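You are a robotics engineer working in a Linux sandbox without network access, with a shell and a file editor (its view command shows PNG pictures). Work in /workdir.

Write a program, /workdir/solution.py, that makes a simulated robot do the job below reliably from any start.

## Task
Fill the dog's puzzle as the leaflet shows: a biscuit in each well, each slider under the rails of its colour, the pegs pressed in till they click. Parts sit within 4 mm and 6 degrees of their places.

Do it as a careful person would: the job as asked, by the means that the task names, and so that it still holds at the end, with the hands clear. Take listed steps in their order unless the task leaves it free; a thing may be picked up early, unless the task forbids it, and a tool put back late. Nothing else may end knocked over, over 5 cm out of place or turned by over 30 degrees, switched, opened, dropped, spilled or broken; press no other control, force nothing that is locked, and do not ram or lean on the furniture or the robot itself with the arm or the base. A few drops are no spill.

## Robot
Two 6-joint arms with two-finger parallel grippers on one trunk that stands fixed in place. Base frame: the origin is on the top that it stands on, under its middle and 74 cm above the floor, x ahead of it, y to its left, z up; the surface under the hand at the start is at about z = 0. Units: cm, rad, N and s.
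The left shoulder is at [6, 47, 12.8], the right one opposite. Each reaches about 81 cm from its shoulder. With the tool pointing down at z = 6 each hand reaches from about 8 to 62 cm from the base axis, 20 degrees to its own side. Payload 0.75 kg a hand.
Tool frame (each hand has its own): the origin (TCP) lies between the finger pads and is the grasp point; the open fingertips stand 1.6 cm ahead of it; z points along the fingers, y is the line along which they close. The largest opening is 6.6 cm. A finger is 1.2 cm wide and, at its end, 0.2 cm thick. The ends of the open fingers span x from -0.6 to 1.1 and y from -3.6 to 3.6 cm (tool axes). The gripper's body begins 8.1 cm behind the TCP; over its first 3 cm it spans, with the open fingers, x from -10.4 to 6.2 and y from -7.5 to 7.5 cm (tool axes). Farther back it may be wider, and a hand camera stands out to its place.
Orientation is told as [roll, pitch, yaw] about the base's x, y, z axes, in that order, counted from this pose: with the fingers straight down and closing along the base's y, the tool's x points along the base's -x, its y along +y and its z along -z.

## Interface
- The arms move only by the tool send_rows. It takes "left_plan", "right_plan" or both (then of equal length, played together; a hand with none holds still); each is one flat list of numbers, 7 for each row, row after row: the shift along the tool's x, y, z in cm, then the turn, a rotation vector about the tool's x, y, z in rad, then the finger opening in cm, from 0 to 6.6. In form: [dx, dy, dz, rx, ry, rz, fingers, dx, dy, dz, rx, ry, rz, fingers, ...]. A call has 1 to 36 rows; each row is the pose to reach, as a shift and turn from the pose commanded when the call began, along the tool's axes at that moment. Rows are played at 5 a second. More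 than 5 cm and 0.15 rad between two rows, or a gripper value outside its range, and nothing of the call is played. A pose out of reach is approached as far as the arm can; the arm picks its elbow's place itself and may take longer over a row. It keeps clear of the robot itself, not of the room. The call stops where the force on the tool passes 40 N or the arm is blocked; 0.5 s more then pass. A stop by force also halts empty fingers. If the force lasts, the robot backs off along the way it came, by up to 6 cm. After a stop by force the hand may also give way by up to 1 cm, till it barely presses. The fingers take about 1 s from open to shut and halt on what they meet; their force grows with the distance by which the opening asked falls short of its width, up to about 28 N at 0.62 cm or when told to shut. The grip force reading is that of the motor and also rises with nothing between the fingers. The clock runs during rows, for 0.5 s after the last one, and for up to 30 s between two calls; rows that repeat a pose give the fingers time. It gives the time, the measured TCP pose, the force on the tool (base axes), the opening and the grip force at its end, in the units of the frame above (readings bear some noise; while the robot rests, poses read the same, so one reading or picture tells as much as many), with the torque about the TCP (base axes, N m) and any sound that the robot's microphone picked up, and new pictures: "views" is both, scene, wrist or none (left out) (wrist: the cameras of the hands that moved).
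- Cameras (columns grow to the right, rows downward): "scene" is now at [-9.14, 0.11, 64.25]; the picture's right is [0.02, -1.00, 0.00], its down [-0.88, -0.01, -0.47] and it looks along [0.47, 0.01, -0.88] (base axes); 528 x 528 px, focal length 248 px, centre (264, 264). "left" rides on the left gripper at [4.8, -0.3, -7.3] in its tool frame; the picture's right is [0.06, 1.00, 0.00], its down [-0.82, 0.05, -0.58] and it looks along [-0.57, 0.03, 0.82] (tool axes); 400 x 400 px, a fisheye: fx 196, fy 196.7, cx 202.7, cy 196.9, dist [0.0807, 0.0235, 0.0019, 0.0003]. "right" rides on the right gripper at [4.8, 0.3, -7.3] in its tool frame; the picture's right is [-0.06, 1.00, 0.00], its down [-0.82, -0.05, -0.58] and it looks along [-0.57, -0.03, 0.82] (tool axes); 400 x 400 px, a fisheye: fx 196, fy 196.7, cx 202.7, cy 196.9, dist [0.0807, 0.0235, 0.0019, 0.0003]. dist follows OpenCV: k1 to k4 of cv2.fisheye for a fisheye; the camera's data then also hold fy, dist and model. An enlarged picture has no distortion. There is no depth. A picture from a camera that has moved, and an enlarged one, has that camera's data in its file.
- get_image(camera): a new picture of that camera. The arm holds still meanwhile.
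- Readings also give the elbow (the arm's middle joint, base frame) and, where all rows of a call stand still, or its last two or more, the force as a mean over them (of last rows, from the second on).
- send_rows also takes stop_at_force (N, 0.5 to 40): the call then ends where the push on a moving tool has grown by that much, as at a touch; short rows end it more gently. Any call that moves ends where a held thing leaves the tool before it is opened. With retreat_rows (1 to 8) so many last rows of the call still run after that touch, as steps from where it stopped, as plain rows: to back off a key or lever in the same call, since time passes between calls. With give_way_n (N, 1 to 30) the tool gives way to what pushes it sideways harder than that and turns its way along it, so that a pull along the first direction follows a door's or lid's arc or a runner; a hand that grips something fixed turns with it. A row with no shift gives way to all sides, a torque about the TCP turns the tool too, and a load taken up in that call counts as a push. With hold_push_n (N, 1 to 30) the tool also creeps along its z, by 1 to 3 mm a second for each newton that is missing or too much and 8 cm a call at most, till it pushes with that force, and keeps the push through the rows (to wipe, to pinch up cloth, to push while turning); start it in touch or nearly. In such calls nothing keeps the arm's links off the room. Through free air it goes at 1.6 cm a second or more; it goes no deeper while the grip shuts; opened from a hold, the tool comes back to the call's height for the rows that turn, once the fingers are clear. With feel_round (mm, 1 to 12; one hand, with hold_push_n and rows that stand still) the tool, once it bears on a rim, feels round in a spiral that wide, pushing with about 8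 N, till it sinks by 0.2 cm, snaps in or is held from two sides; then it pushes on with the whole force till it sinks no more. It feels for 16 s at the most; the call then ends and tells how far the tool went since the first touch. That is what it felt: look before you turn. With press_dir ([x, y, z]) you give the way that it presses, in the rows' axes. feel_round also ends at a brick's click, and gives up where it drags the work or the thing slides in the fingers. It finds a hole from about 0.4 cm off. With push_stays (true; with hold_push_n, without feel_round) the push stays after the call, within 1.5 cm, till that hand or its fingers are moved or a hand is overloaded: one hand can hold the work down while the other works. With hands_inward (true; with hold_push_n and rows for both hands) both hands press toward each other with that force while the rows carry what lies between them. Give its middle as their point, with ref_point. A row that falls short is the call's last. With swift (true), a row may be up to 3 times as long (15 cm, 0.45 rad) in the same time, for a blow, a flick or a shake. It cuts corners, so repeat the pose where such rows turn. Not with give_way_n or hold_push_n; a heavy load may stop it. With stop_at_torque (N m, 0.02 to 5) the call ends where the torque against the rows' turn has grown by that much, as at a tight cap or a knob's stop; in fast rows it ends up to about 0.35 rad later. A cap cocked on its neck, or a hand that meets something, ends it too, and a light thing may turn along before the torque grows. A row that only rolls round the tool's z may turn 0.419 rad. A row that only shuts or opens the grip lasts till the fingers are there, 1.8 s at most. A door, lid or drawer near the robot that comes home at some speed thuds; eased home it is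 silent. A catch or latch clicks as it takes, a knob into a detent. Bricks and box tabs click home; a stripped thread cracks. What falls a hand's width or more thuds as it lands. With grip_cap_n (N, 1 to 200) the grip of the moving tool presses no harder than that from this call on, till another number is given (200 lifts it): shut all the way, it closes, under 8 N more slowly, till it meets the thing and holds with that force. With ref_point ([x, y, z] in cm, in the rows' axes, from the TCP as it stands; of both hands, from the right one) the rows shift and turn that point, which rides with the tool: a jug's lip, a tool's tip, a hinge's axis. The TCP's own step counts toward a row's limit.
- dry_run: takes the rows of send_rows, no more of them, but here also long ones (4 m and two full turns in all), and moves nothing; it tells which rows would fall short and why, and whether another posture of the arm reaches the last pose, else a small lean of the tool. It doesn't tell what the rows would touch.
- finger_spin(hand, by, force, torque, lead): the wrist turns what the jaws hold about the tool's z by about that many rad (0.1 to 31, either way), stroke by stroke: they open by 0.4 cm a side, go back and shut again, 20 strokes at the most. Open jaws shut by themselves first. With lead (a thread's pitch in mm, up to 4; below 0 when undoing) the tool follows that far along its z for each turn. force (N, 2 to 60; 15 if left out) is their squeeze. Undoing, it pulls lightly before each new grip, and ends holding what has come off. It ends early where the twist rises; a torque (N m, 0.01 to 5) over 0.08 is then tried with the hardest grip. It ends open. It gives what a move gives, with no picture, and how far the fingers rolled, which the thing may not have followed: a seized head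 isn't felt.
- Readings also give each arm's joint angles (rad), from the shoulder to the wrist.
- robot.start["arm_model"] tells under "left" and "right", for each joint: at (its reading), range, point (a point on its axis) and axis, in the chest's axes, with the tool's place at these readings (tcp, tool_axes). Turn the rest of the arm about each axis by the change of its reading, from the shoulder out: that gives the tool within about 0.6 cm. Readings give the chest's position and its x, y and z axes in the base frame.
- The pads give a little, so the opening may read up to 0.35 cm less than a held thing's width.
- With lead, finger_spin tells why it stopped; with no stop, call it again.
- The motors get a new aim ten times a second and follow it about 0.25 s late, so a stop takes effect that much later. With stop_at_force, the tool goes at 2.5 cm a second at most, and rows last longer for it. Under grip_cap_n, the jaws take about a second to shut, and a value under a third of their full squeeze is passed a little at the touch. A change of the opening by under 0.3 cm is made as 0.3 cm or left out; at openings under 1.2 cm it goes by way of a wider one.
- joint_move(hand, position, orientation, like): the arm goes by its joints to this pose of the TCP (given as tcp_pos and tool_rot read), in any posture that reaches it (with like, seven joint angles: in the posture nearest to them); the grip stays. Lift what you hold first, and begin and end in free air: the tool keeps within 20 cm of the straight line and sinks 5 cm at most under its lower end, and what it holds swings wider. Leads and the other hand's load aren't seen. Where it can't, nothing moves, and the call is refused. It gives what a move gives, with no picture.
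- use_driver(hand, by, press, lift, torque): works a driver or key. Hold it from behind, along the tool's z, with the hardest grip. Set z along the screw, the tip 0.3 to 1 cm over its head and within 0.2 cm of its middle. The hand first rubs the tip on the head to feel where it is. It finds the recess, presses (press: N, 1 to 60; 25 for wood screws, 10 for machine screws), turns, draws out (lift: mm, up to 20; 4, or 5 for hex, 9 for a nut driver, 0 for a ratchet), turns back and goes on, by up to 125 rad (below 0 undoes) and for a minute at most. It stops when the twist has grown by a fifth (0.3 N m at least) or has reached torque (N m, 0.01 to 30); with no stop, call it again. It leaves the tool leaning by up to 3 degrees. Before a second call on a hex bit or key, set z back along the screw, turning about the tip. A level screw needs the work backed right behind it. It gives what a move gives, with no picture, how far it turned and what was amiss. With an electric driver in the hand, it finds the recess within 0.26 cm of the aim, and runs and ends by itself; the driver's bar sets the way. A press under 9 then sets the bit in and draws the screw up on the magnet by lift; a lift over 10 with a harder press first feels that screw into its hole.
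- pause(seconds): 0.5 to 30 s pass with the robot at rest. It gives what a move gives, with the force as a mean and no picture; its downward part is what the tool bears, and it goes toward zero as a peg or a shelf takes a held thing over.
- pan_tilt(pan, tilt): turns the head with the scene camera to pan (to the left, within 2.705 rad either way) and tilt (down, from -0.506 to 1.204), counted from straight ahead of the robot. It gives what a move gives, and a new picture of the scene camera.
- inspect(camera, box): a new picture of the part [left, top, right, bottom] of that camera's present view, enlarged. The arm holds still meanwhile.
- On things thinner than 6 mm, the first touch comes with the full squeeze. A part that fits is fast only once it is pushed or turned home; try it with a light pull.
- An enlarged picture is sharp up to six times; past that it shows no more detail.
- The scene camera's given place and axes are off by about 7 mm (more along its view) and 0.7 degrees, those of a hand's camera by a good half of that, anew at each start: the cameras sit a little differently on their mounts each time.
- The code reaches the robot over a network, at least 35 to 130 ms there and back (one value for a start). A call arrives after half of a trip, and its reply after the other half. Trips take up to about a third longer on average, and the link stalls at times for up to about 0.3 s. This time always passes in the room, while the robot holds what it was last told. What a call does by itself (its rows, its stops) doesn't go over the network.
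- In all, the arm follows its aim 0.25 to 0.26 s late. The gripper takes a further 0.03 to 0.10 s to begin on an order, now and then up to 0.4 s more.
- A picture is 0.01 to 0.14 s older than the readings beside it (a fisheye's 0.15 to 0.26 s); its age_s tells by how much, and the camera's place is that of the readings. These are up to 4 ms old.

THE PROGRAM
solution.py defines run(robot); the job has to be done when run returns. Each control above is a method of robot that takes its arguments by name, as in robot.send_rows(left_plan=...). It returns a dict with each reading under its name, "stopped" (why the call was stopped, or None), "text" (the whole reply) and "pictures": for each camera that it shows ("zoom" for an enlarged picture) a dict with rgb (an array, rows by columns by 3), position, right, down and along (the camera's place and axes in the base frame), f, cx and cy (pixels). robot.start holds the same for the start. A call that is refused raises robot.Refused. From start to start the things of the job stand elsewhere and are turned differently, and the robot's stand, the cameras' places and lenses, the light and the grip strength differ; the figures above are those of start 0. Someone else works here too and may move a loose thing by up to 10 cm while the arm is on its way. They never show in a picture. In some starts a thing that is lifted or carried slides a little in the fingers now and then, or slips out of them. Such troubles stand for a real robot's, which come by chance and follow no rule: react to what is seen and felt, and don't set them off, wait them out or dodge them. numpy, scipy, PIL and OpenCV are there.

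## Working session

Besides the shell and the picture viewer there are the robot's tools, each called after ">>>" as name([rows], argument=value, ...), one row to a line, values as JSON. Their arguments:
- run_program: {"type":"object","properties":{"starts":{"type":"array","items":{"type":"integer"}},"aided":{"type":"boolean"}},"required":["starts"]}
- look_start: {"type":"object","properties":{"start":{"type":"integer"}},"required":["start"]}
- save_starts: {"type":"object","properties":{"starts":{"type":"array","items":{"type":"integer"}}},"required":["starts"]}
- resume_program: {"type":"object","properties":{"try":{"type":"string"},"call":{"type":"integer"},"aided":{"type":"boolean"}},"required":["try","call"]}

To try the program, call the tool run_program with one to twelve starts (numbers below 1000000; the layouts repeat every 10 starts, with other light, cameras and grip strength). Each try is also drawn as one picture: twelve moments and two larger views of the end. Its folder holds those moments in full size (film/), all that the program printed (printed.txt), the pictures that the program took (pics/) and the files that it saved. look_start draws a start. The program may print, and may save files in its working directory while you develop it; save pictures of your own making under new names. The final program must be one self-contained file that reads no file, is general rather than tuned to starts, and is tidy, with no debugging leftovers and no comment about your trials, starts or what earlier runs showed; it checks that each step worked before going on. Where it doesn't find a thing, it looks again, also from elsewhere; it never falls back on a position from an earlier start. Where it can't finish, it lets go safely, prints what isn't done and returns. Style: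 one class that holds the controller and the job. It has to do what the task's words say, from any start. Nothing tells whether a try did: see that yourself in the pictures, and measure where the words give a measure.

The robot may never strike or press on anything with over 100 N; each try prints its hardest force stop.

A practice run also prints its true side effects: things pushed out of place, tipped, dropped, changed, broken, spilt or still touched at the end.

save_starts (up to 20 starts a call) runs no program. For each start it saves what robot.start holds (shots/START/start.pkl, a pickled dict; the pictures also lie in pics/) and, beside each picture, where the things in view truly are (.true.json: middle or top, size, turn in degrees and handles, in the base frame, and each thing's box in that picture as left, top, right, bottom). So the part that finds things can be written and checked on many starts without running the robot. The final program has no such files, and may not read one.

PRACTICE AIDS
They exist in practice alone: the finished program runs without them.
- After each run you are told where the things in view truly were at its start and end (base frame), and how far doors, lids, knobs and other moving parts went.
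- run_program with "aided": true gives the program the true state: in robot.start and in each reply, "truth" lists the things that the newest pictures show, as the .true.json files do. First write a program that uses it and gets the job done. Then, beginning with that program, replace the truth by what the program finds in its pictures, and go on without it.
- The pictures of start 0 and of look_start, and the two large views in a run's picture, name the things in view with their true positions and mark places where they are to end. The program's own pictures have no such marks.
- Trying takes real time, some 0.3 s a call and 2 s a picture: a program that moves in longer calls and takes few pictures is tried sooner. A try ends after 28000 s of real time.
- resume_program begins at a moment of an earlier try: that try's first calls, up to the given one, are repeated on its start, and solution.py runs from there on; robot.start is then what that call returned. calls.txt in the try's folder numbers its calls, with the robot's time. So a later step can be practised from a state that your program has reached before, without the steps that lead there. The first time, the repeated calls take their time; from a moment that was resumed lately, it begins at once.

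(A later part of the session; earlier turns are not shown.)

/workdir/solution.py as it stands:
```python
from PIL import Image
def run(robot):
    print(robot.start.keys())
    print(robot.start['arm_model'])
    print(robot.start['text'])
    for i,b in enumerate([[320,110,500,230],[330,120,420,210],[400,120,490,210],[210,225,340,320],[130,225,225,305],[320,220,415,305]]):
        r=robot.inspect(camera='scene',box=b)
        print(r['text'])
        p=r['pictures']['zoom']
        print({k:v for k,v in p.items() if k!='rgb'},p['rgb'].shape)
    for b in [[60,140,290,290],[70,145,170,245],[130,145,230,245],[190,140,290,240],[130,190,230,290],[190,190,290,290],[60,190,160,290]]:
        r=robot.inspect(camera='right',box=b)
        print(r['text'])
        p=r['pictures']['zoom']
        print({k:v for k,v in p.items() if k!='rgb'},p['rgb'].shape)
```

View /workdir/pics/a.png

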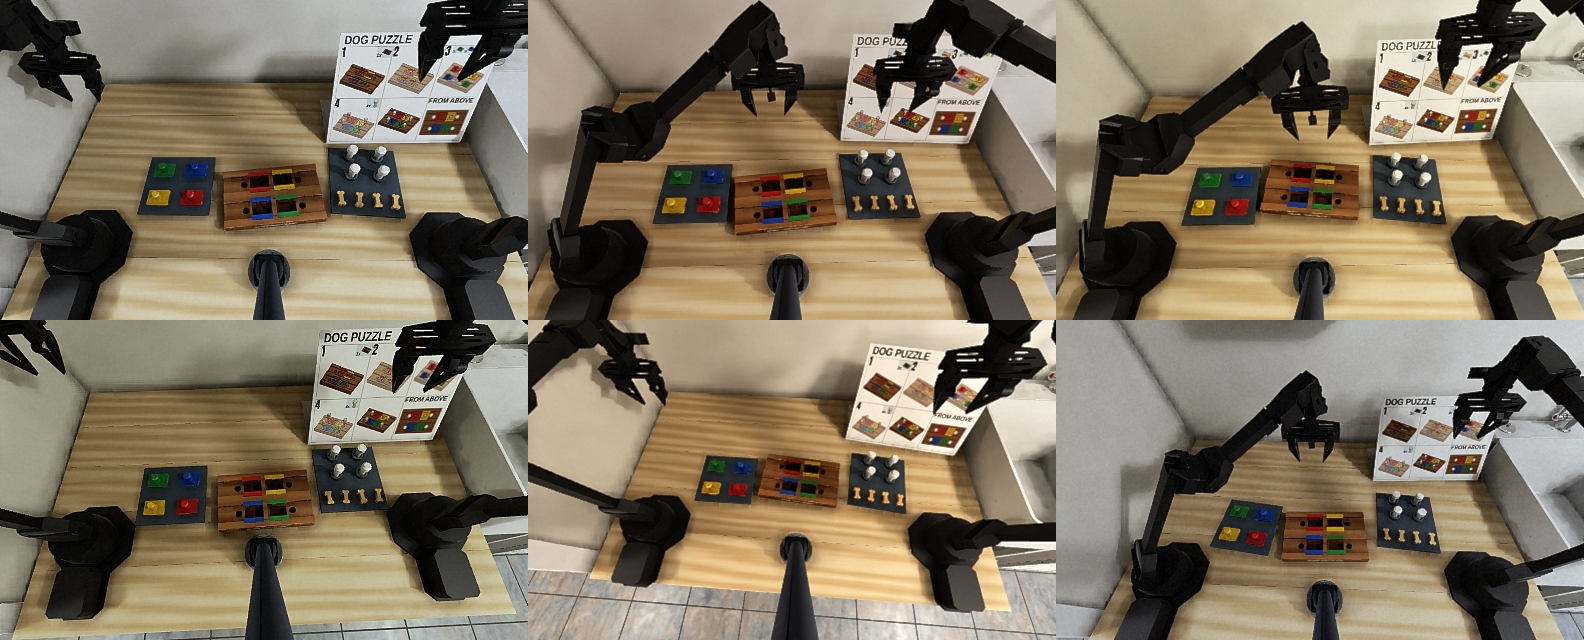

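View /workdir/pics/b.png

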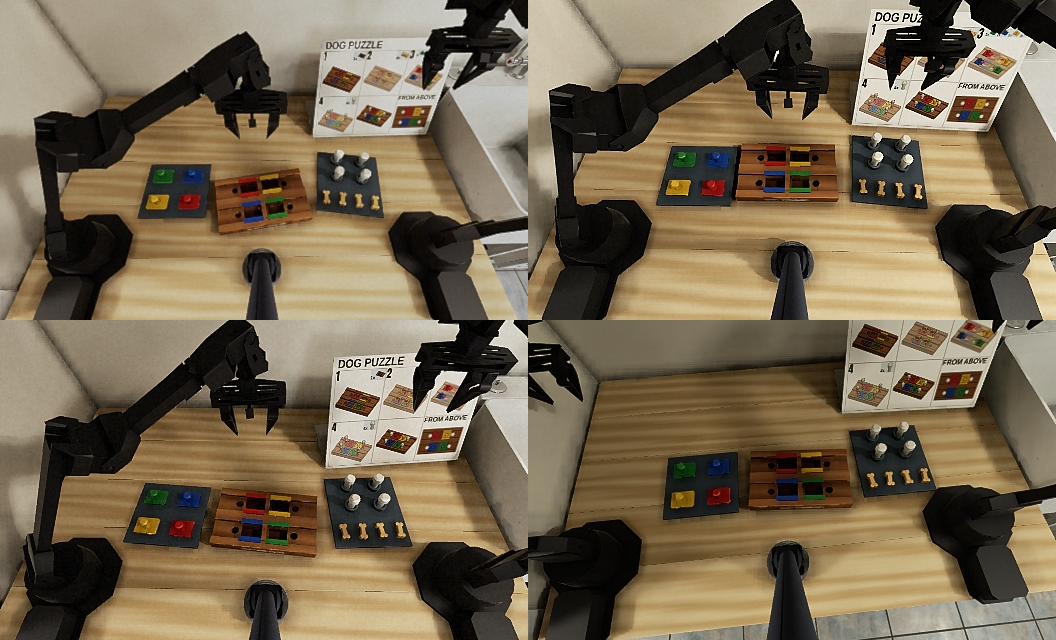

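```bash
cd /workdir; mkdir -p dev; cat > dev/base0.py <<'EOF'
import numpy as np, pickle, time, os
from scipy.spatial.transform import Rotation as Rot
R0=np.diag([-1.,1,-1])
def Rof(rpy): return Rot.from_euler('xyz',rpy).as_matrix()@R0
class B:
    def __init__(s,robot):
        s.r=robot; s.last=robot.start; s.log=[]
        s.cmd={h:(np.array(robot.start[h+'_tcp_pos'],float),Rof(robot.start[h+'_tool_rot'])) for h in('left','right')}
        s.open={h:6.6 for h in('left','right')}
    def rec(s,tag,r):
        s.log.append((tag,r)); 
        if 'left_tcp_pos' in r: s.last=r
        return r
    def rows(s,h,p,R,op,step=3.,hold=0):
        p0,Rc=s.cmd[h]
        d=Rc.T@(np.array(p,float)-p0); w=Rot.from_matrix(Rc.T@R).as_rotvec()
        n=max(1,int(np.ceil(max(np.linalg.norm(d)/step,np.linalg.norm(w)/.12))))
        rows=[[*(d*k/n),*(w*k/n),op] for k in range(1,n+1)]
        rows+= [rows[-1]]*hold
        return [float(x) for r in rows for x in r]
    def go(s,h,p,rpy=None,op=None,step=3.,hold=0,tag='',**kw):
        R=s.cmd[h][1] if rpy is None else Rof(rpy)
        op=s.open[h] if op is None else op
        r=s.r.send_rows(**{h+'_plan':s.rows(h,p,R,op,step,hold)},**kw)
        s.cmd[h]=(np.array(p,float),R); s.open[h]=op
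        s.rec(tag or 'go',r)
        e=np.array(r[h+'_tcp_pos'])-p; er=Rot.from_matrix(Rof(r[h+'_tool_rot'])@R.T).as_rotvec()
        print(tag,h,'t',r['t'],'cmd',np.round(p,2),'err',np.round(e,2),np.round(np.degrees(er),1),'F',r[h+'_wrist_force'],'op',r[h+'_opening'],r[h+'_gripper_force'],r['stopped'] or '')
        return r
    def pic(s,c,tag=''): return s.rec(tag or 'pic',s.r.get_image(camera=c))
    def zoom(s,c,b,tag=''): return s.rec(tag or 'zoom',s.r.inspect(camera=c,box=[int(x) for x in b]))
    def save(s): pickle.dump(s.log,open('log.pkl','wb'))
EOF
cat dev/base0.py > solution.py; cat >> solution.py <<'EOF'
def run(robot):
    b=B(robot); b.rec('start',robot.start)
    print(os.getcwd())
    for bx in ([215,235,303,323],[250,235,338,323],[135,225,223,313],[325,220,413,308]): b.zoom('scene',bx)
    b.go('right',[24,-20,24],[0,0,0])
    def shots(h):
        r=b.pic(h)
        for bx in ([100,20,300,220],):
            b.zoom(h,bx)
    for p,rpy in (([24,-1,16],[0,0,0]),([24,-4,9],[0,0,0]),([21,0,14],[0,0,1.57]),([17,-3,8],[0,0,1.57])):
        r=b.go('right',p,rpy); shots('right')
    print(r['text'])
    b.zoom('scene',[215,200,338,323])
    b.go('right',[20,-3,14],[0,0,1.57])
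    b.go('right',[22,-25,14],[0,0,0]); shots('right')
    b.go('right',[19.6,-24.8,7],[0,0,0]); shots('right')
    for o in (4,2,1.2,0):
        b.go('right',[19.6,-24.8,7],op=o,hold=4); b.pic('right')
    b.zoom('scene',[325,210,413,298])
    b.go('right',[22,-25,16],[0,0,0],op=6.6)
    b.go('right',[27.4,-23.7,11],[0,0,0]); shots('right')
    b.go('right',[27.4,-28,20],[0,0,0])
    b.go('left',[26,26,14],[0,0,0]); shots('left')
    b.go('left',[20,21.9,8],[0,0,0]); shots('left')
    b.go('left',[20,21.9,14],[0,0,-1.57]); shots('left')
    b.go('left',[18,7,12],[0,0,-1.57]); shots('left')
    b.save()
EOF
```

```text
(no output)
```

>>> run_program(starts=[0], aided=true)

```text
start 0: the program ran to its end; ended at 39 s after 51 calls; force stops 0; side effects: none; picture: runs/003_start0/film.png
truly, at the start (base frame, cm): dog puzzle board middle [20.5, -0.9, 1.7], turned -84.0 degrees; bone biscuit middle [19.9, -19.9, 1.6], turned 1.0 degrees; red slider middle [20.0, 21.9, 2.4], turned -90.0 degrees; bone biscuit middle [19.6, -24.8, 1.6], turned -9.0 degrees; yellow slider middle [20.0, 31.5, 2.4], turned -90.0 degrees; bone biscuit middle [19.2, -29.7, 1.6], turned 1.0 degrees; blue slider middle [29.0, 21.9, 2.4], turned -90.0 degrees; bone biscuit middle [18.9, -34.6, 1.6], turned -9.0 degrees; green slider middle [29.0, 31.5, 2.4], turned -90.0 degrees; locking peg middle [27.4, -23.7, 3.5], turned -94.0 degrees; locking peg middle [26.9, -31.7, 3.5], turned -94.0 degrees; locking peg middle [33.9, -24.2, 3.5], turned -94.0 degrees; locking peg middle [33.4, -32.2, 3.5], turned -94.0 degrees; slider board middle [24.5, 26.7, 0.5], turned -90.0 degrees; leaflet middle [49.4, -38.9, 13.3], turned -89.0 degrees; biscuit board middle [26.2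, -27.7, 1.1], turned -94.0 degrees
truly, at the end (base frame, cm): dog puzzle board middle [20.5, -0.9, 1.7], turned -84.0 degrees; bone biscuit middle [19.9, -19.9, 1.6], turned 1.0 degrees; red slider middle [20.0, 21.9, 2.4], turned -90.0 degrees; bone biscuit middle [19.6, -24.8, 1.6], turned -9.0 degrees; yellow slider middle [20.0, 31.5, 2.4], turned -90.0 degrees; bone biscuit middle [19.2, -29.7, 1.6], turned 1.0 degrees; blue slider middle [29.0, 21.9, 2.4], turned -90.0 degrees; bone biscuit middle [18.9, -34.6, 1.6], turned -9.0 degrees; green slider middle [29.0, 31.5, 2.4], turned -90.0 degrees; locking peg middle [27.4, -23.7, 3.5], turned -94.0 degrees; locking peg middle [26.9, -31.7, 3.5], turned -94.0 degrees; locking peg middle [33.9, -24.2, 3.5], turned -94.0 degrees; locking peg middle [33.4, -32.2, 3.5], turned -94.0 degrees; biscuit board middle [26.2, -27.7, 1.1], turned -94.0 degrees; slider board middle [24.5, 26.7, 0.5], turned -90.0 degrees; leaflet middle [49.4, -38.9, 13.3], turned -89.0 degrees
 [1.9, 5.9, 0.3] op 6.6 0.1 
 right t 9.5 cmd [21  0 14] err [ 0.18 -0.17 -0.04] [-0.3 -0.4 -0.5] F [-1.3, -6.8, -1.0] op 6.6 0.0 
 right t 10.9 cmd [17 -3  8] err [ 0.18 -0.04 -1.29] [-2.2 -0.1  0.1] F [1.7, 6.3, -0.6] op 6.6 0.0 
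t: 10.9
left_tcp_pos: [39.56, 46.98, 20.39]
left_tool_rot: [0.002, 0.01, 0.002]
left_wrist_force: [0.9, -0.7, -0.2]
left_wrist_torque: [-0.03, 0.03, -0.03]
left_opening: 6.6
left_gripper_force: 0.1
left_joint angles: [0.002, -0.068, 0.0, 1.731, -0.002, 1.491, 0.002]
left_elbow: [9.9, 46.98, 43.1]
right_tcp_pos: [17.18, -3.04, 6.71]
right_tool_rot: [-0.002, 0.038, 1.571]
right_wrist_force: [1.7, 6.3, -0.6]
right_wrist_torque: [-0.12, 0.03, 0.03]
right_opening: 6.6
right_gripper_force: 0.0
right_joint angles: [1.326, 0.438, 0.0, 1.501, -0.01, 1.239, -0.243]
right_elbow: [10.4, -29.41, 37.49]
right joints allow a turn about the tool's z of: [3.142, -2.793]
chest position: [0.01, -0.01, 12.79]
chest axes: [[1.0, 0.0, 0.0], [0.0, 1.0, 0.0], [0.0, 0.0, 1.0]]
head pan, tilt: [0.016, 1.077]
 right t 12.4 cmd [20 -3 14] err [-0.12 -0.08 -1.7 ] [-2.4  0.1  0.1] F [0.2, -0.1, -2.6] op 6.6 0.0 
 right t 15.8 cmd [ 22 -25  14] err [ 0.07  0.19 -0.31] [-0.7  0.1  0.6] F [1.0, 3.1, -0.5] op 6.6 0.0 
 right t 17.2 cmd [ 19.6 -24.8   7. ] err [0.24 0.05 0.46] [ 0.4 -0.6  0.2] F [1.9, 0.5, 2.0] op 6.6 0.1 
 right t 19.3 cmd [ 19.6 -24.8   7. ] err [0.16 0.03 0.21] [ 0.2 -0.5  0.2] F [1.1, -0.4, 1.7] op 4.0 0.0 
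 right t 21.2 cmd [ 19.6 -24.8   7. ] err [0.11 0.03 0.18] [ 0.2 -0.3  0.2] F [0.1, 0.5, 2.4] op 2.0 0.1 
 right t 23.1 cmd [ 19.6 -24.8   7. ] err [0.15 0.03 0.14] [ 0.4 -0.5  0.2] F [2.4, -0.9, 1.2] op 1.21 0.1 
 right t 25.0 cmd [ 19.6 -24.8   7. ] err [0.13 0.02 0.13] [ 0.2 -0.7 -0.3] F [0.0, 0.3, 0.6] op 0.0 21.6 
 right t 26.6 cmd [ 22 -25  16] err [-0.1  -0.13 -0.8 ] [-1.   0.3  0. ] F [0.7, 0.8, -2.2] op 6.6 0.0 
 right t 27.8 cmd [ 27.4 -23.7  11. ] err [-0.35 -0.22  0.13] [-0.2 -0.2 -0. ] F [-3.5, -2.0, -0.7] op 6.6 0.1 
 right t 29.3 cmd [ 27.4 -28.   20. ] err [-0.08  0.06 -0.76] [-0.8  0.6  0. ] F [1.5, 0.1, -2.1] op 6.6 0.0 
 left t 31.9 cmd [26 26 14] err [0.04 0.03 0.36] [ 0.  -0.7  0.1] F [1.5, -1.0, 1.8] op 6.6 0.0 
 left t 33.5 cmd [20.  21.9  8. ] err [0.3  0.02 0.31] [ 0.  -0.9  0.1] F [0.2, -0.5, 2.3] op 6.6 0.0 
 left t 37.1 cmd [20.  21.9 14. ] err [-0.05  0.3  -1.01] [ 1.9 -0.1  0.2] F [0.2, -0.1, -3.2] op 6.6 0.0 
 left t 39.1 cmd [18  7 12] err [ 0.13  0.52 -0.45] [ 1.  -0.9 -0.2] F [-0.8, 3.9, -1.3] op 6.6 0.2
```

```bash
cd /workdir; head -12 runs/003_start0/printed.txt; ls runs/003_start0 runs/003_start0/pics | grep -v json | tr '\n' ' '; cat runs/003_start0/calls.txt | cut -c1-150 | head -12
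cat > dev/mont.py <<'EOF'
import sys
from PIL import Image, ImageDraw
def mont(files,out,cols=4,size=400):
    rows=(len(files)+cols-1)//cols
    M=Image.new('RGB',(cols*size,rows*size))
    for i,f in enumerate(files):
        im=Image.open(f).convert('RGB') if isinstance(f,str) else Image.fromarray(f)
        k=size/max(im.size); im=im.resize((int(im.width*k),int(im.height*k)),Image.LANCZOS)
        if isinstance(f,str): ImageDraw.Draw(im).text((3,3),f.split('/')[-1],fill=(255,0,255))
        M.paste(im,((i%cols)*size,(i//cols)*size))
    M.save(out)
if __name__=='__main__':
    mont(sys.argv[4:],sys.argv[1],int(sys.argv[2]),int(sys.argv[3]))
EOF
python3 dev/mont.py pics/a.png 4 400 $(ls runs/003_start0/pics/*.png | sed -n 8,19p);  python3 dev/mont.py pics/b.png 4 400 $(ls runs/003_start0/pics/*.png | sed -n 20,35p)
```

```text
/workdir/runs/003_start0
 right t 2.1 cmd [ 24 -20  24] err [-0.05 -0.14  0.45] [ 0.3 -0.3 -0.1] F [0.5, 0.0, 1.9] op 6.6 0.1 
 right t 4.1 cmd [24 -1 16] err [ 0.09 -0.2  -0.12] [-0.3 -0.1 -0. ] F [-2.8, -5.1, -2.0] op 6.6 0.0 
 right t 5.7 cmd [24 -4  9] err [-0.05  0.07 -1.33] [-2.   0.6 -0.2] F [1.9, 5.9, 0.3] op 6.6 0.1 
 right t 9.5 cmd [21  0 14] err [ 0.18 -0.17 -0.04] [-0.3 -0.4 -0.5] F [-1.3, -6.8, -1.0] op 6.6 0.0 
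 right t 10.9 cmd [17 -3  8] err [ 0.18 -0.04 -1.29] [-2.2 -0.1  0.1] F [1.7, 6.3, -0.6] op 6.6 0.0 
t: 10.9
left_tcp_pos: [39.56, 46.98, 20.39]
left_tool_rot: [0.002, 0.01, 0.002]
left_wrist_force: [0.9, -0.7, -0.2]
left_wrist_torque: [-0.03, 0.03, -0.03]
left_opening: 6.6
runs/003_start0: calls.txt film film.png log.pkl pics printed.txt solution.py  runs/003_start0/pics: 000_left.png 000_right.png 000_scene.png 001_zoom.png 002_zoom.png 003_zoom.png 004_zoom.png 007_right.png 008_zoom.png 011_right.png 012_zoom.png 014_right.png 015_zoom.png 018_right.png 019_zoom.png 020_zoom.png 023_right.png 025_zoom.png 027_right.png 028_zoom.png 030_right.png 033_right.png 035_right.png 037_right.png 038_zoom.png 042_right.png 043_zoom.png 047_left.png 048_zoom.png 050_left.png 051_zoom.png 054_left.png 055_zoom.png 057_left.png 058_zoom.png 1 0.1 s inspect
2 0.1 s inspect
3 0.2 s inspect
4 0.3 s inspect
5 2.1 s send_rows
6 4.1 s send_rows
7 4.2 s get_image
8 4.5 s inspect
9 5.7 s send_rows
10 5.8 s get_image
11 5.8 s inspect
12 9.5 s send_rows
```

View /workdir/pics/a.png

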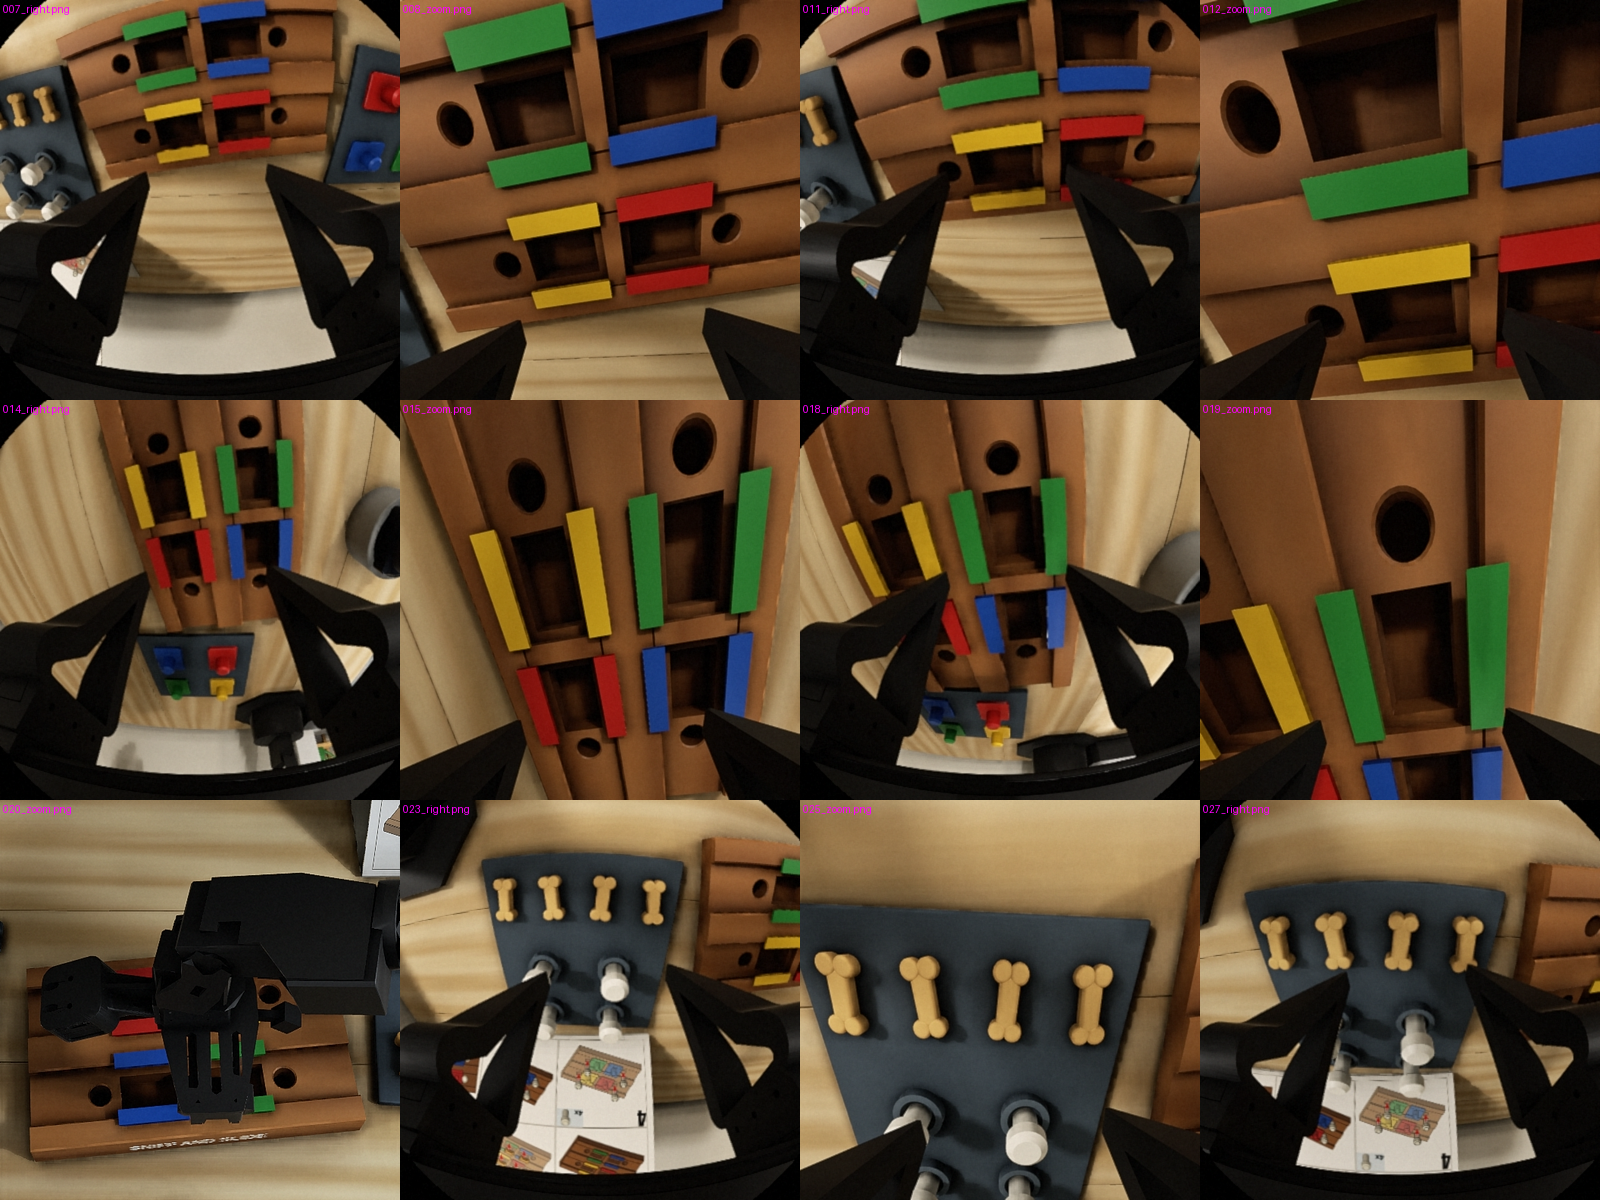

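View /workdir/pics/b.png

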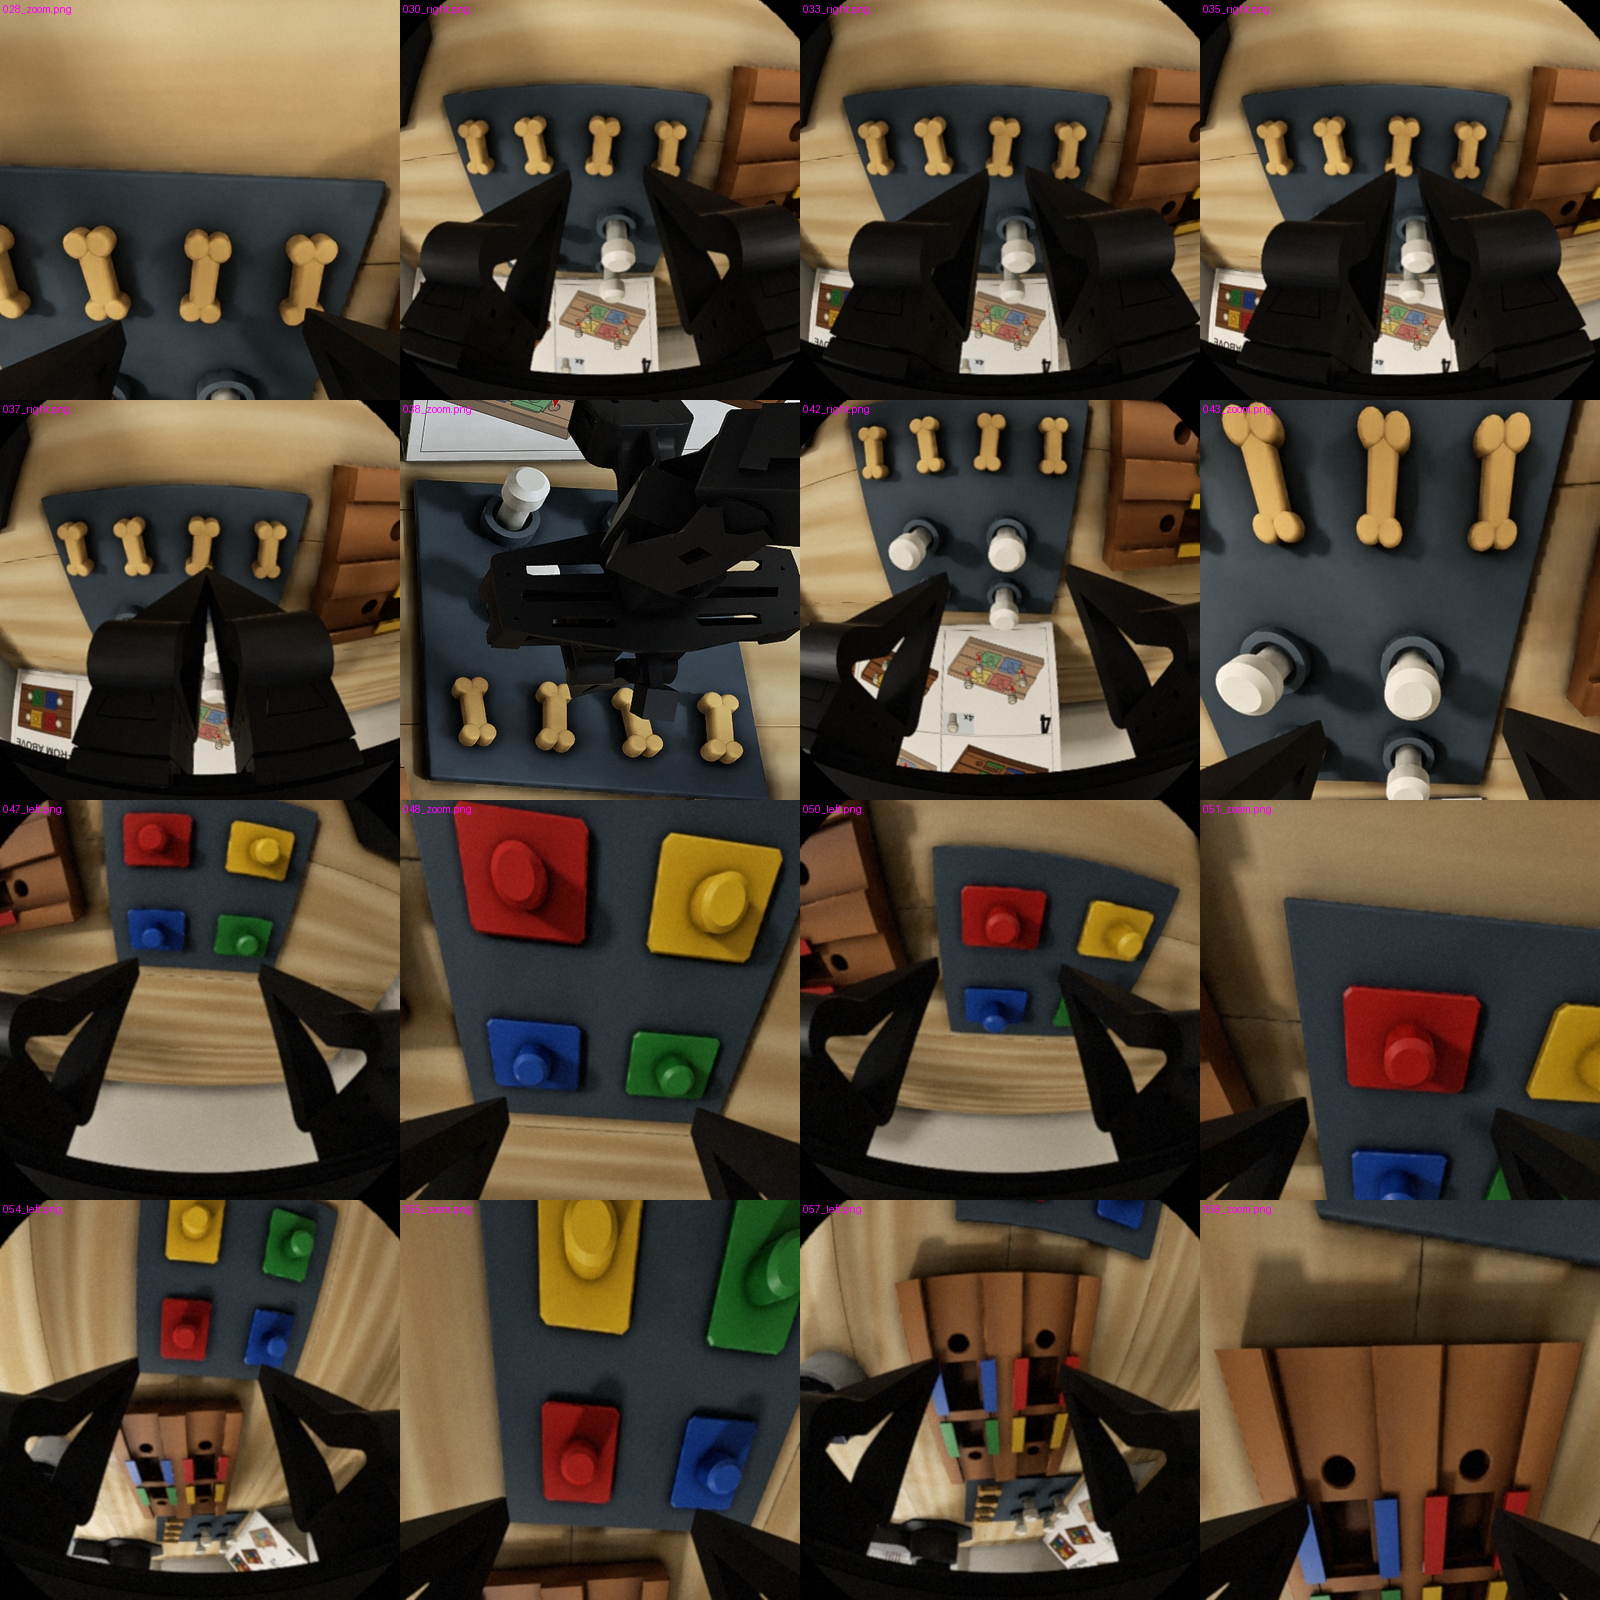

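```bash
cd /workdir; P=runs/003_start0/pics; python3 -c "
from PIL import Image
import numpy as np
def L(n,s=800):
    a=np.array(Image.open('$P/'+n+'_zoom.png').convert('RGB').resize((s,s),Image.LANCZOS))/255.
    return (a**0.6*255).astype('uint8')
Image.fromarray(np.vstack([np.hstack([L('001'),L('002')]),np.hstack([L('012'),L('019')])])).save('pics/a.png')
"
```

```text
(no output)
```

View /workdir/pics/a.png

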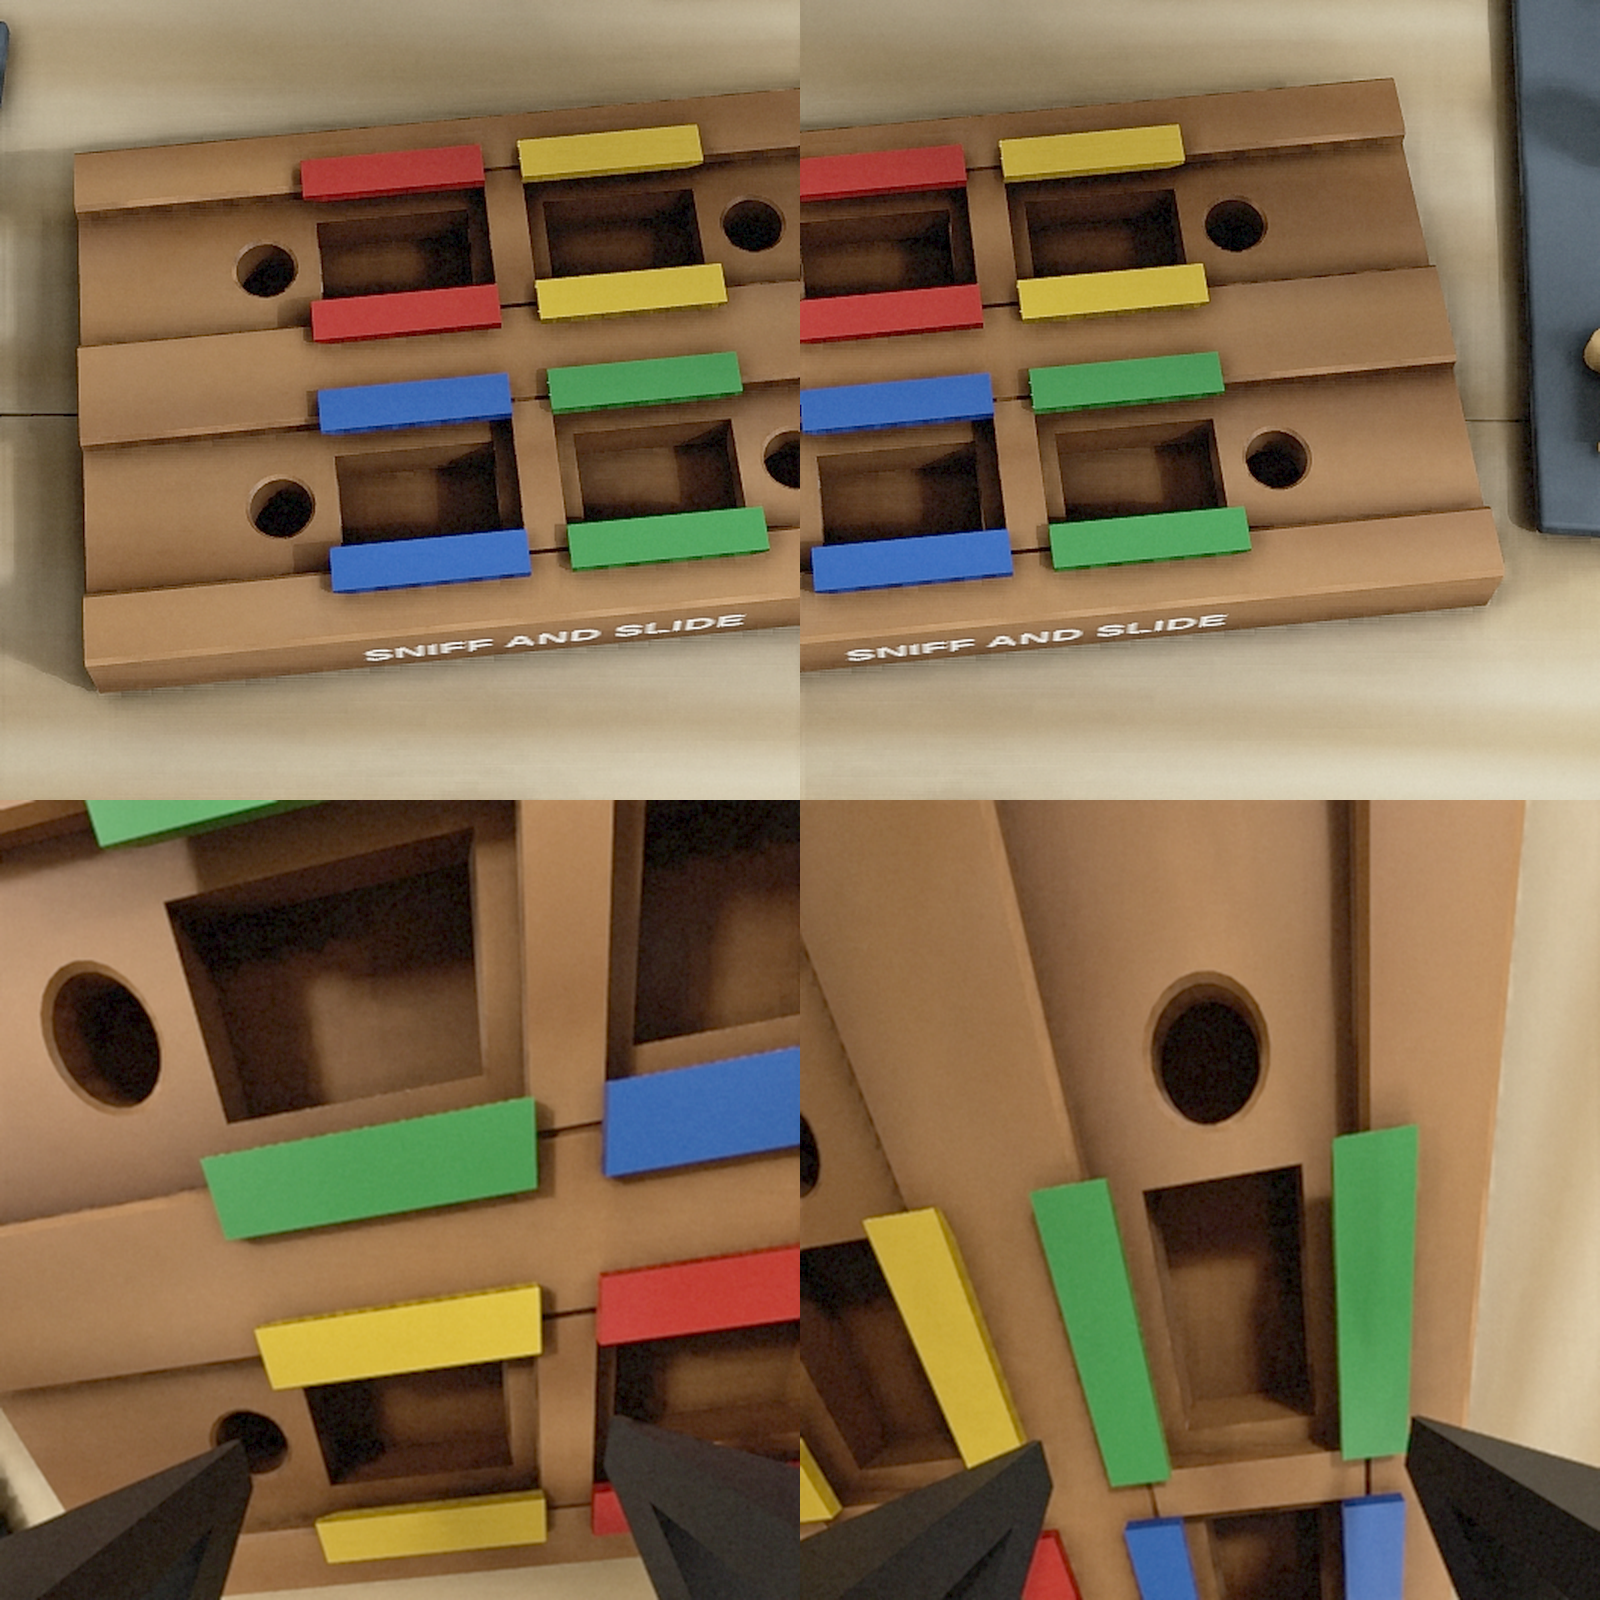

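```bash
cd /workdir; cat > dev/ba0.py <<'EOF'
import numpy as np, json
from scipy.optimize import least_squares
from scipy.spatial.transform import Rotation as Rot
P='runs/003_start0/pics/'
names='zt zf xc ri ro y0 y1 wx w0 w1 hy'.split()
x0=[3.2,2.4,3.7,1.7,3.0,.6,6.4,1.6,1.1,5.9,7.8]
def rail(sx,sy,side,pts): # side +1: far rail; pts far-left, far-right, near-right, near-left
    out=[]
    for (fx,ly),p in zip(((1,1),(1,-1),(-1,-1),(-1,1)),pts):
        if p is None: continue
        out.append((lambda d,fx=fx,ly=ly:(sx*d['xc']+side*(d['ro'] if fx==side else d['ri']),sy*(d['y1'] if ly==sy else d['y0']),3.5),p))
    return out
def well(sx,sy,pts):
    return [(lambda d,fx=fx,ly=ly:(sx*d['xc']+fx*d['wx'],sy*(d['w1'] if ly==sy else d['w0']),d['zf']),p) for (fx,ly),p in zip(((1,1),(1,-1),(-1,-1),(-1,1)),pts) if p]
def hole(sx,sy,p): return [(lambda d:(sx*d['xc'],sy*d['hy'],d['zf']),p)]
o1=[(lambda d:(8.5,13.5,d['zt']),(75,154)),(lambda d:(-8.5,13.5,d['zt']),(86,666)),(lambda d:(-8.5,13.5,0),(100,692)),
    (lambda d:(8.5,-13.5,d['zt']),(1394-800+318,78)),(lambda d:(-8.5,-13.5,d['zt']),(1503-800+318,575)),(lambda d:(-8.5,-13.5,0),(1486-800+318,604))]
o1+=rail(1,1,1,[(302,161),(481,146),(483,180),(303,194)])+rail(1,1,-1,[(312,300),(498,285),(501,322),(313,337)])
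o1+=rail(-1,1,1,[(319,391),(509,374),(512,411),(320,428)])+rail(-1,1,-1,[(330,548),(528,530),(531,571),(332,588)])
o1+=rail(1,-1,1,[(519,141),(697,125),(703,158),(522,175)])+rail(1,-1,-1,[(537,281),(722,264),(728,299),(540,317)])
o1+=rail(-1,-1,1,[(548,370),(737,353),(743,389),(552,407)])+rail(-1,-1,-1,[(569,526),(764,507),(770,546),(572,565)])
o1+=hole(1,1,(266,269))+hole(-1,1,(280,506))+hole(1,-1,(752,224))+hole(-1,-1,(1277-800+318,459))
o1+=well(1,1,[(317,223),(468,209),None,None])+well(-1,1,[(335,457),(495,442),None,None])+well(-1,-1,[(571,435),(728,420),None,(582,517)])
o2=rail(-1,-1,-1,[(1343,1459),(1333,1137),(1418,1126),(1405,1457)])+rail(-1,-1,1,[(1110,1486),(1031,1193),(1106,1179),(1166,1479)])+rail(1,-1,-1,[(970,1468),(863,1221),(934,1208),None])
o2+=well(-1,-1,[(1189,1430),(1143,1191),(1303,1164),(1312,1415)])+hole(-1,-1,(1207,1050))
o3=rail(-1,-1,1,[(537,1188),(226,1240),(201,1160),(534,1098)])+rail(1,-1,-1,[(542,1351),(274,1388),(255,1329),(540,1286)])+rail(1,-1,1,[(546,1540),(328,1562),(316,1520),(545,1497)])
o3+=well(-1,-1,[(482,1075),(228,1123),(164,903),(474,827)])+hole(-1,-1,(100,1036))
V=[('001',o1,(0,0),528/800),('019',o2,(800,800),.5),('012',o3,(0,800),.5)]
Rb=Rot.from_euler('z',6,degrees=True).as_matrix(); tb=np.array([20.5,-.9,0])
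def res(x):
    d=dict(zip(names,x)); r=[]
    for i,(n,o,off,s) in enumerate(V):
        c=json.load(open(P+n+'_zoom.json')); e=x[len(names)+6*i:][:6]
        R=Rot.from_rotvec(e[:3]).as_matrix()@np.array([c['right'],c['down'],c['along']]).T; t=np.array(c['position'])+e[3:]
        for f,p in o:
            q=R.T@(Rb@np.array(f(d))+tb-t)
            r+=[c['f']*q[0]/q[2]+c['cx']-(p[0]-off[0]+.5)*s,c['f']*q[1]/q[2]+c['cy']-(p[1]-off[1]+.5)*s]
    return np.array(r)
s=least_squares(res,x0+[0]*18)
print(dict(zip(names,s.x.round(3))),np.std(s.fun))
for i in range(3): e=s.x[len(names)+6*i:][:6]; print(np.degrees(e[:3]).round(2),e[3:].round(2))
EOF
python3 dev/ba0.py; P=runs/003_start0/pics; python3 -c "
from PIL import Image
import numpy as np
def L(n,s=800,c=None):
    im=Image.open('$P/'+n+'_zoom.png').convert('RGB')
    if c: im=im.crop(c)
    a=np.array(im.resize((s,s),Image.LANCZOS))/255.
    return (a**0.8*255).astype('uint8')
Image.fromarray(np.vstack([np.hstack([L('003',c=(30,240,294,504)),L('004',c=(0,200,264,464))]),np.hstack([L('051',c=(110,150,310,350)),L('043',c=(100,0,400,300))])])).save('pics/a.png')
"
```

```text
{'zt': np.float64(2.917), 'zf': np.float64(2.437), 'xc': np.float64(4.026), 'ri': np.float64(1.867), 'ro': np.float64(3.142), 'y0': np.float64(0.604), 'y1': np.float64(6.298), 'wx': np.float64(1.416), 'w0': np.float64(1.195), 'w1': np.float64(5.956), 'hy': np.float64(7.714)} 1.3922262626741597
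[ 1.11  0.23 -0.27] [-0.21 -0.14  0.36]
[ 2.12 -5.23  1.39] [-0.75 -0.89  0.1 ]
[ 1.   -2.33  0.77] [-1.16 -0.24  0.22]
```

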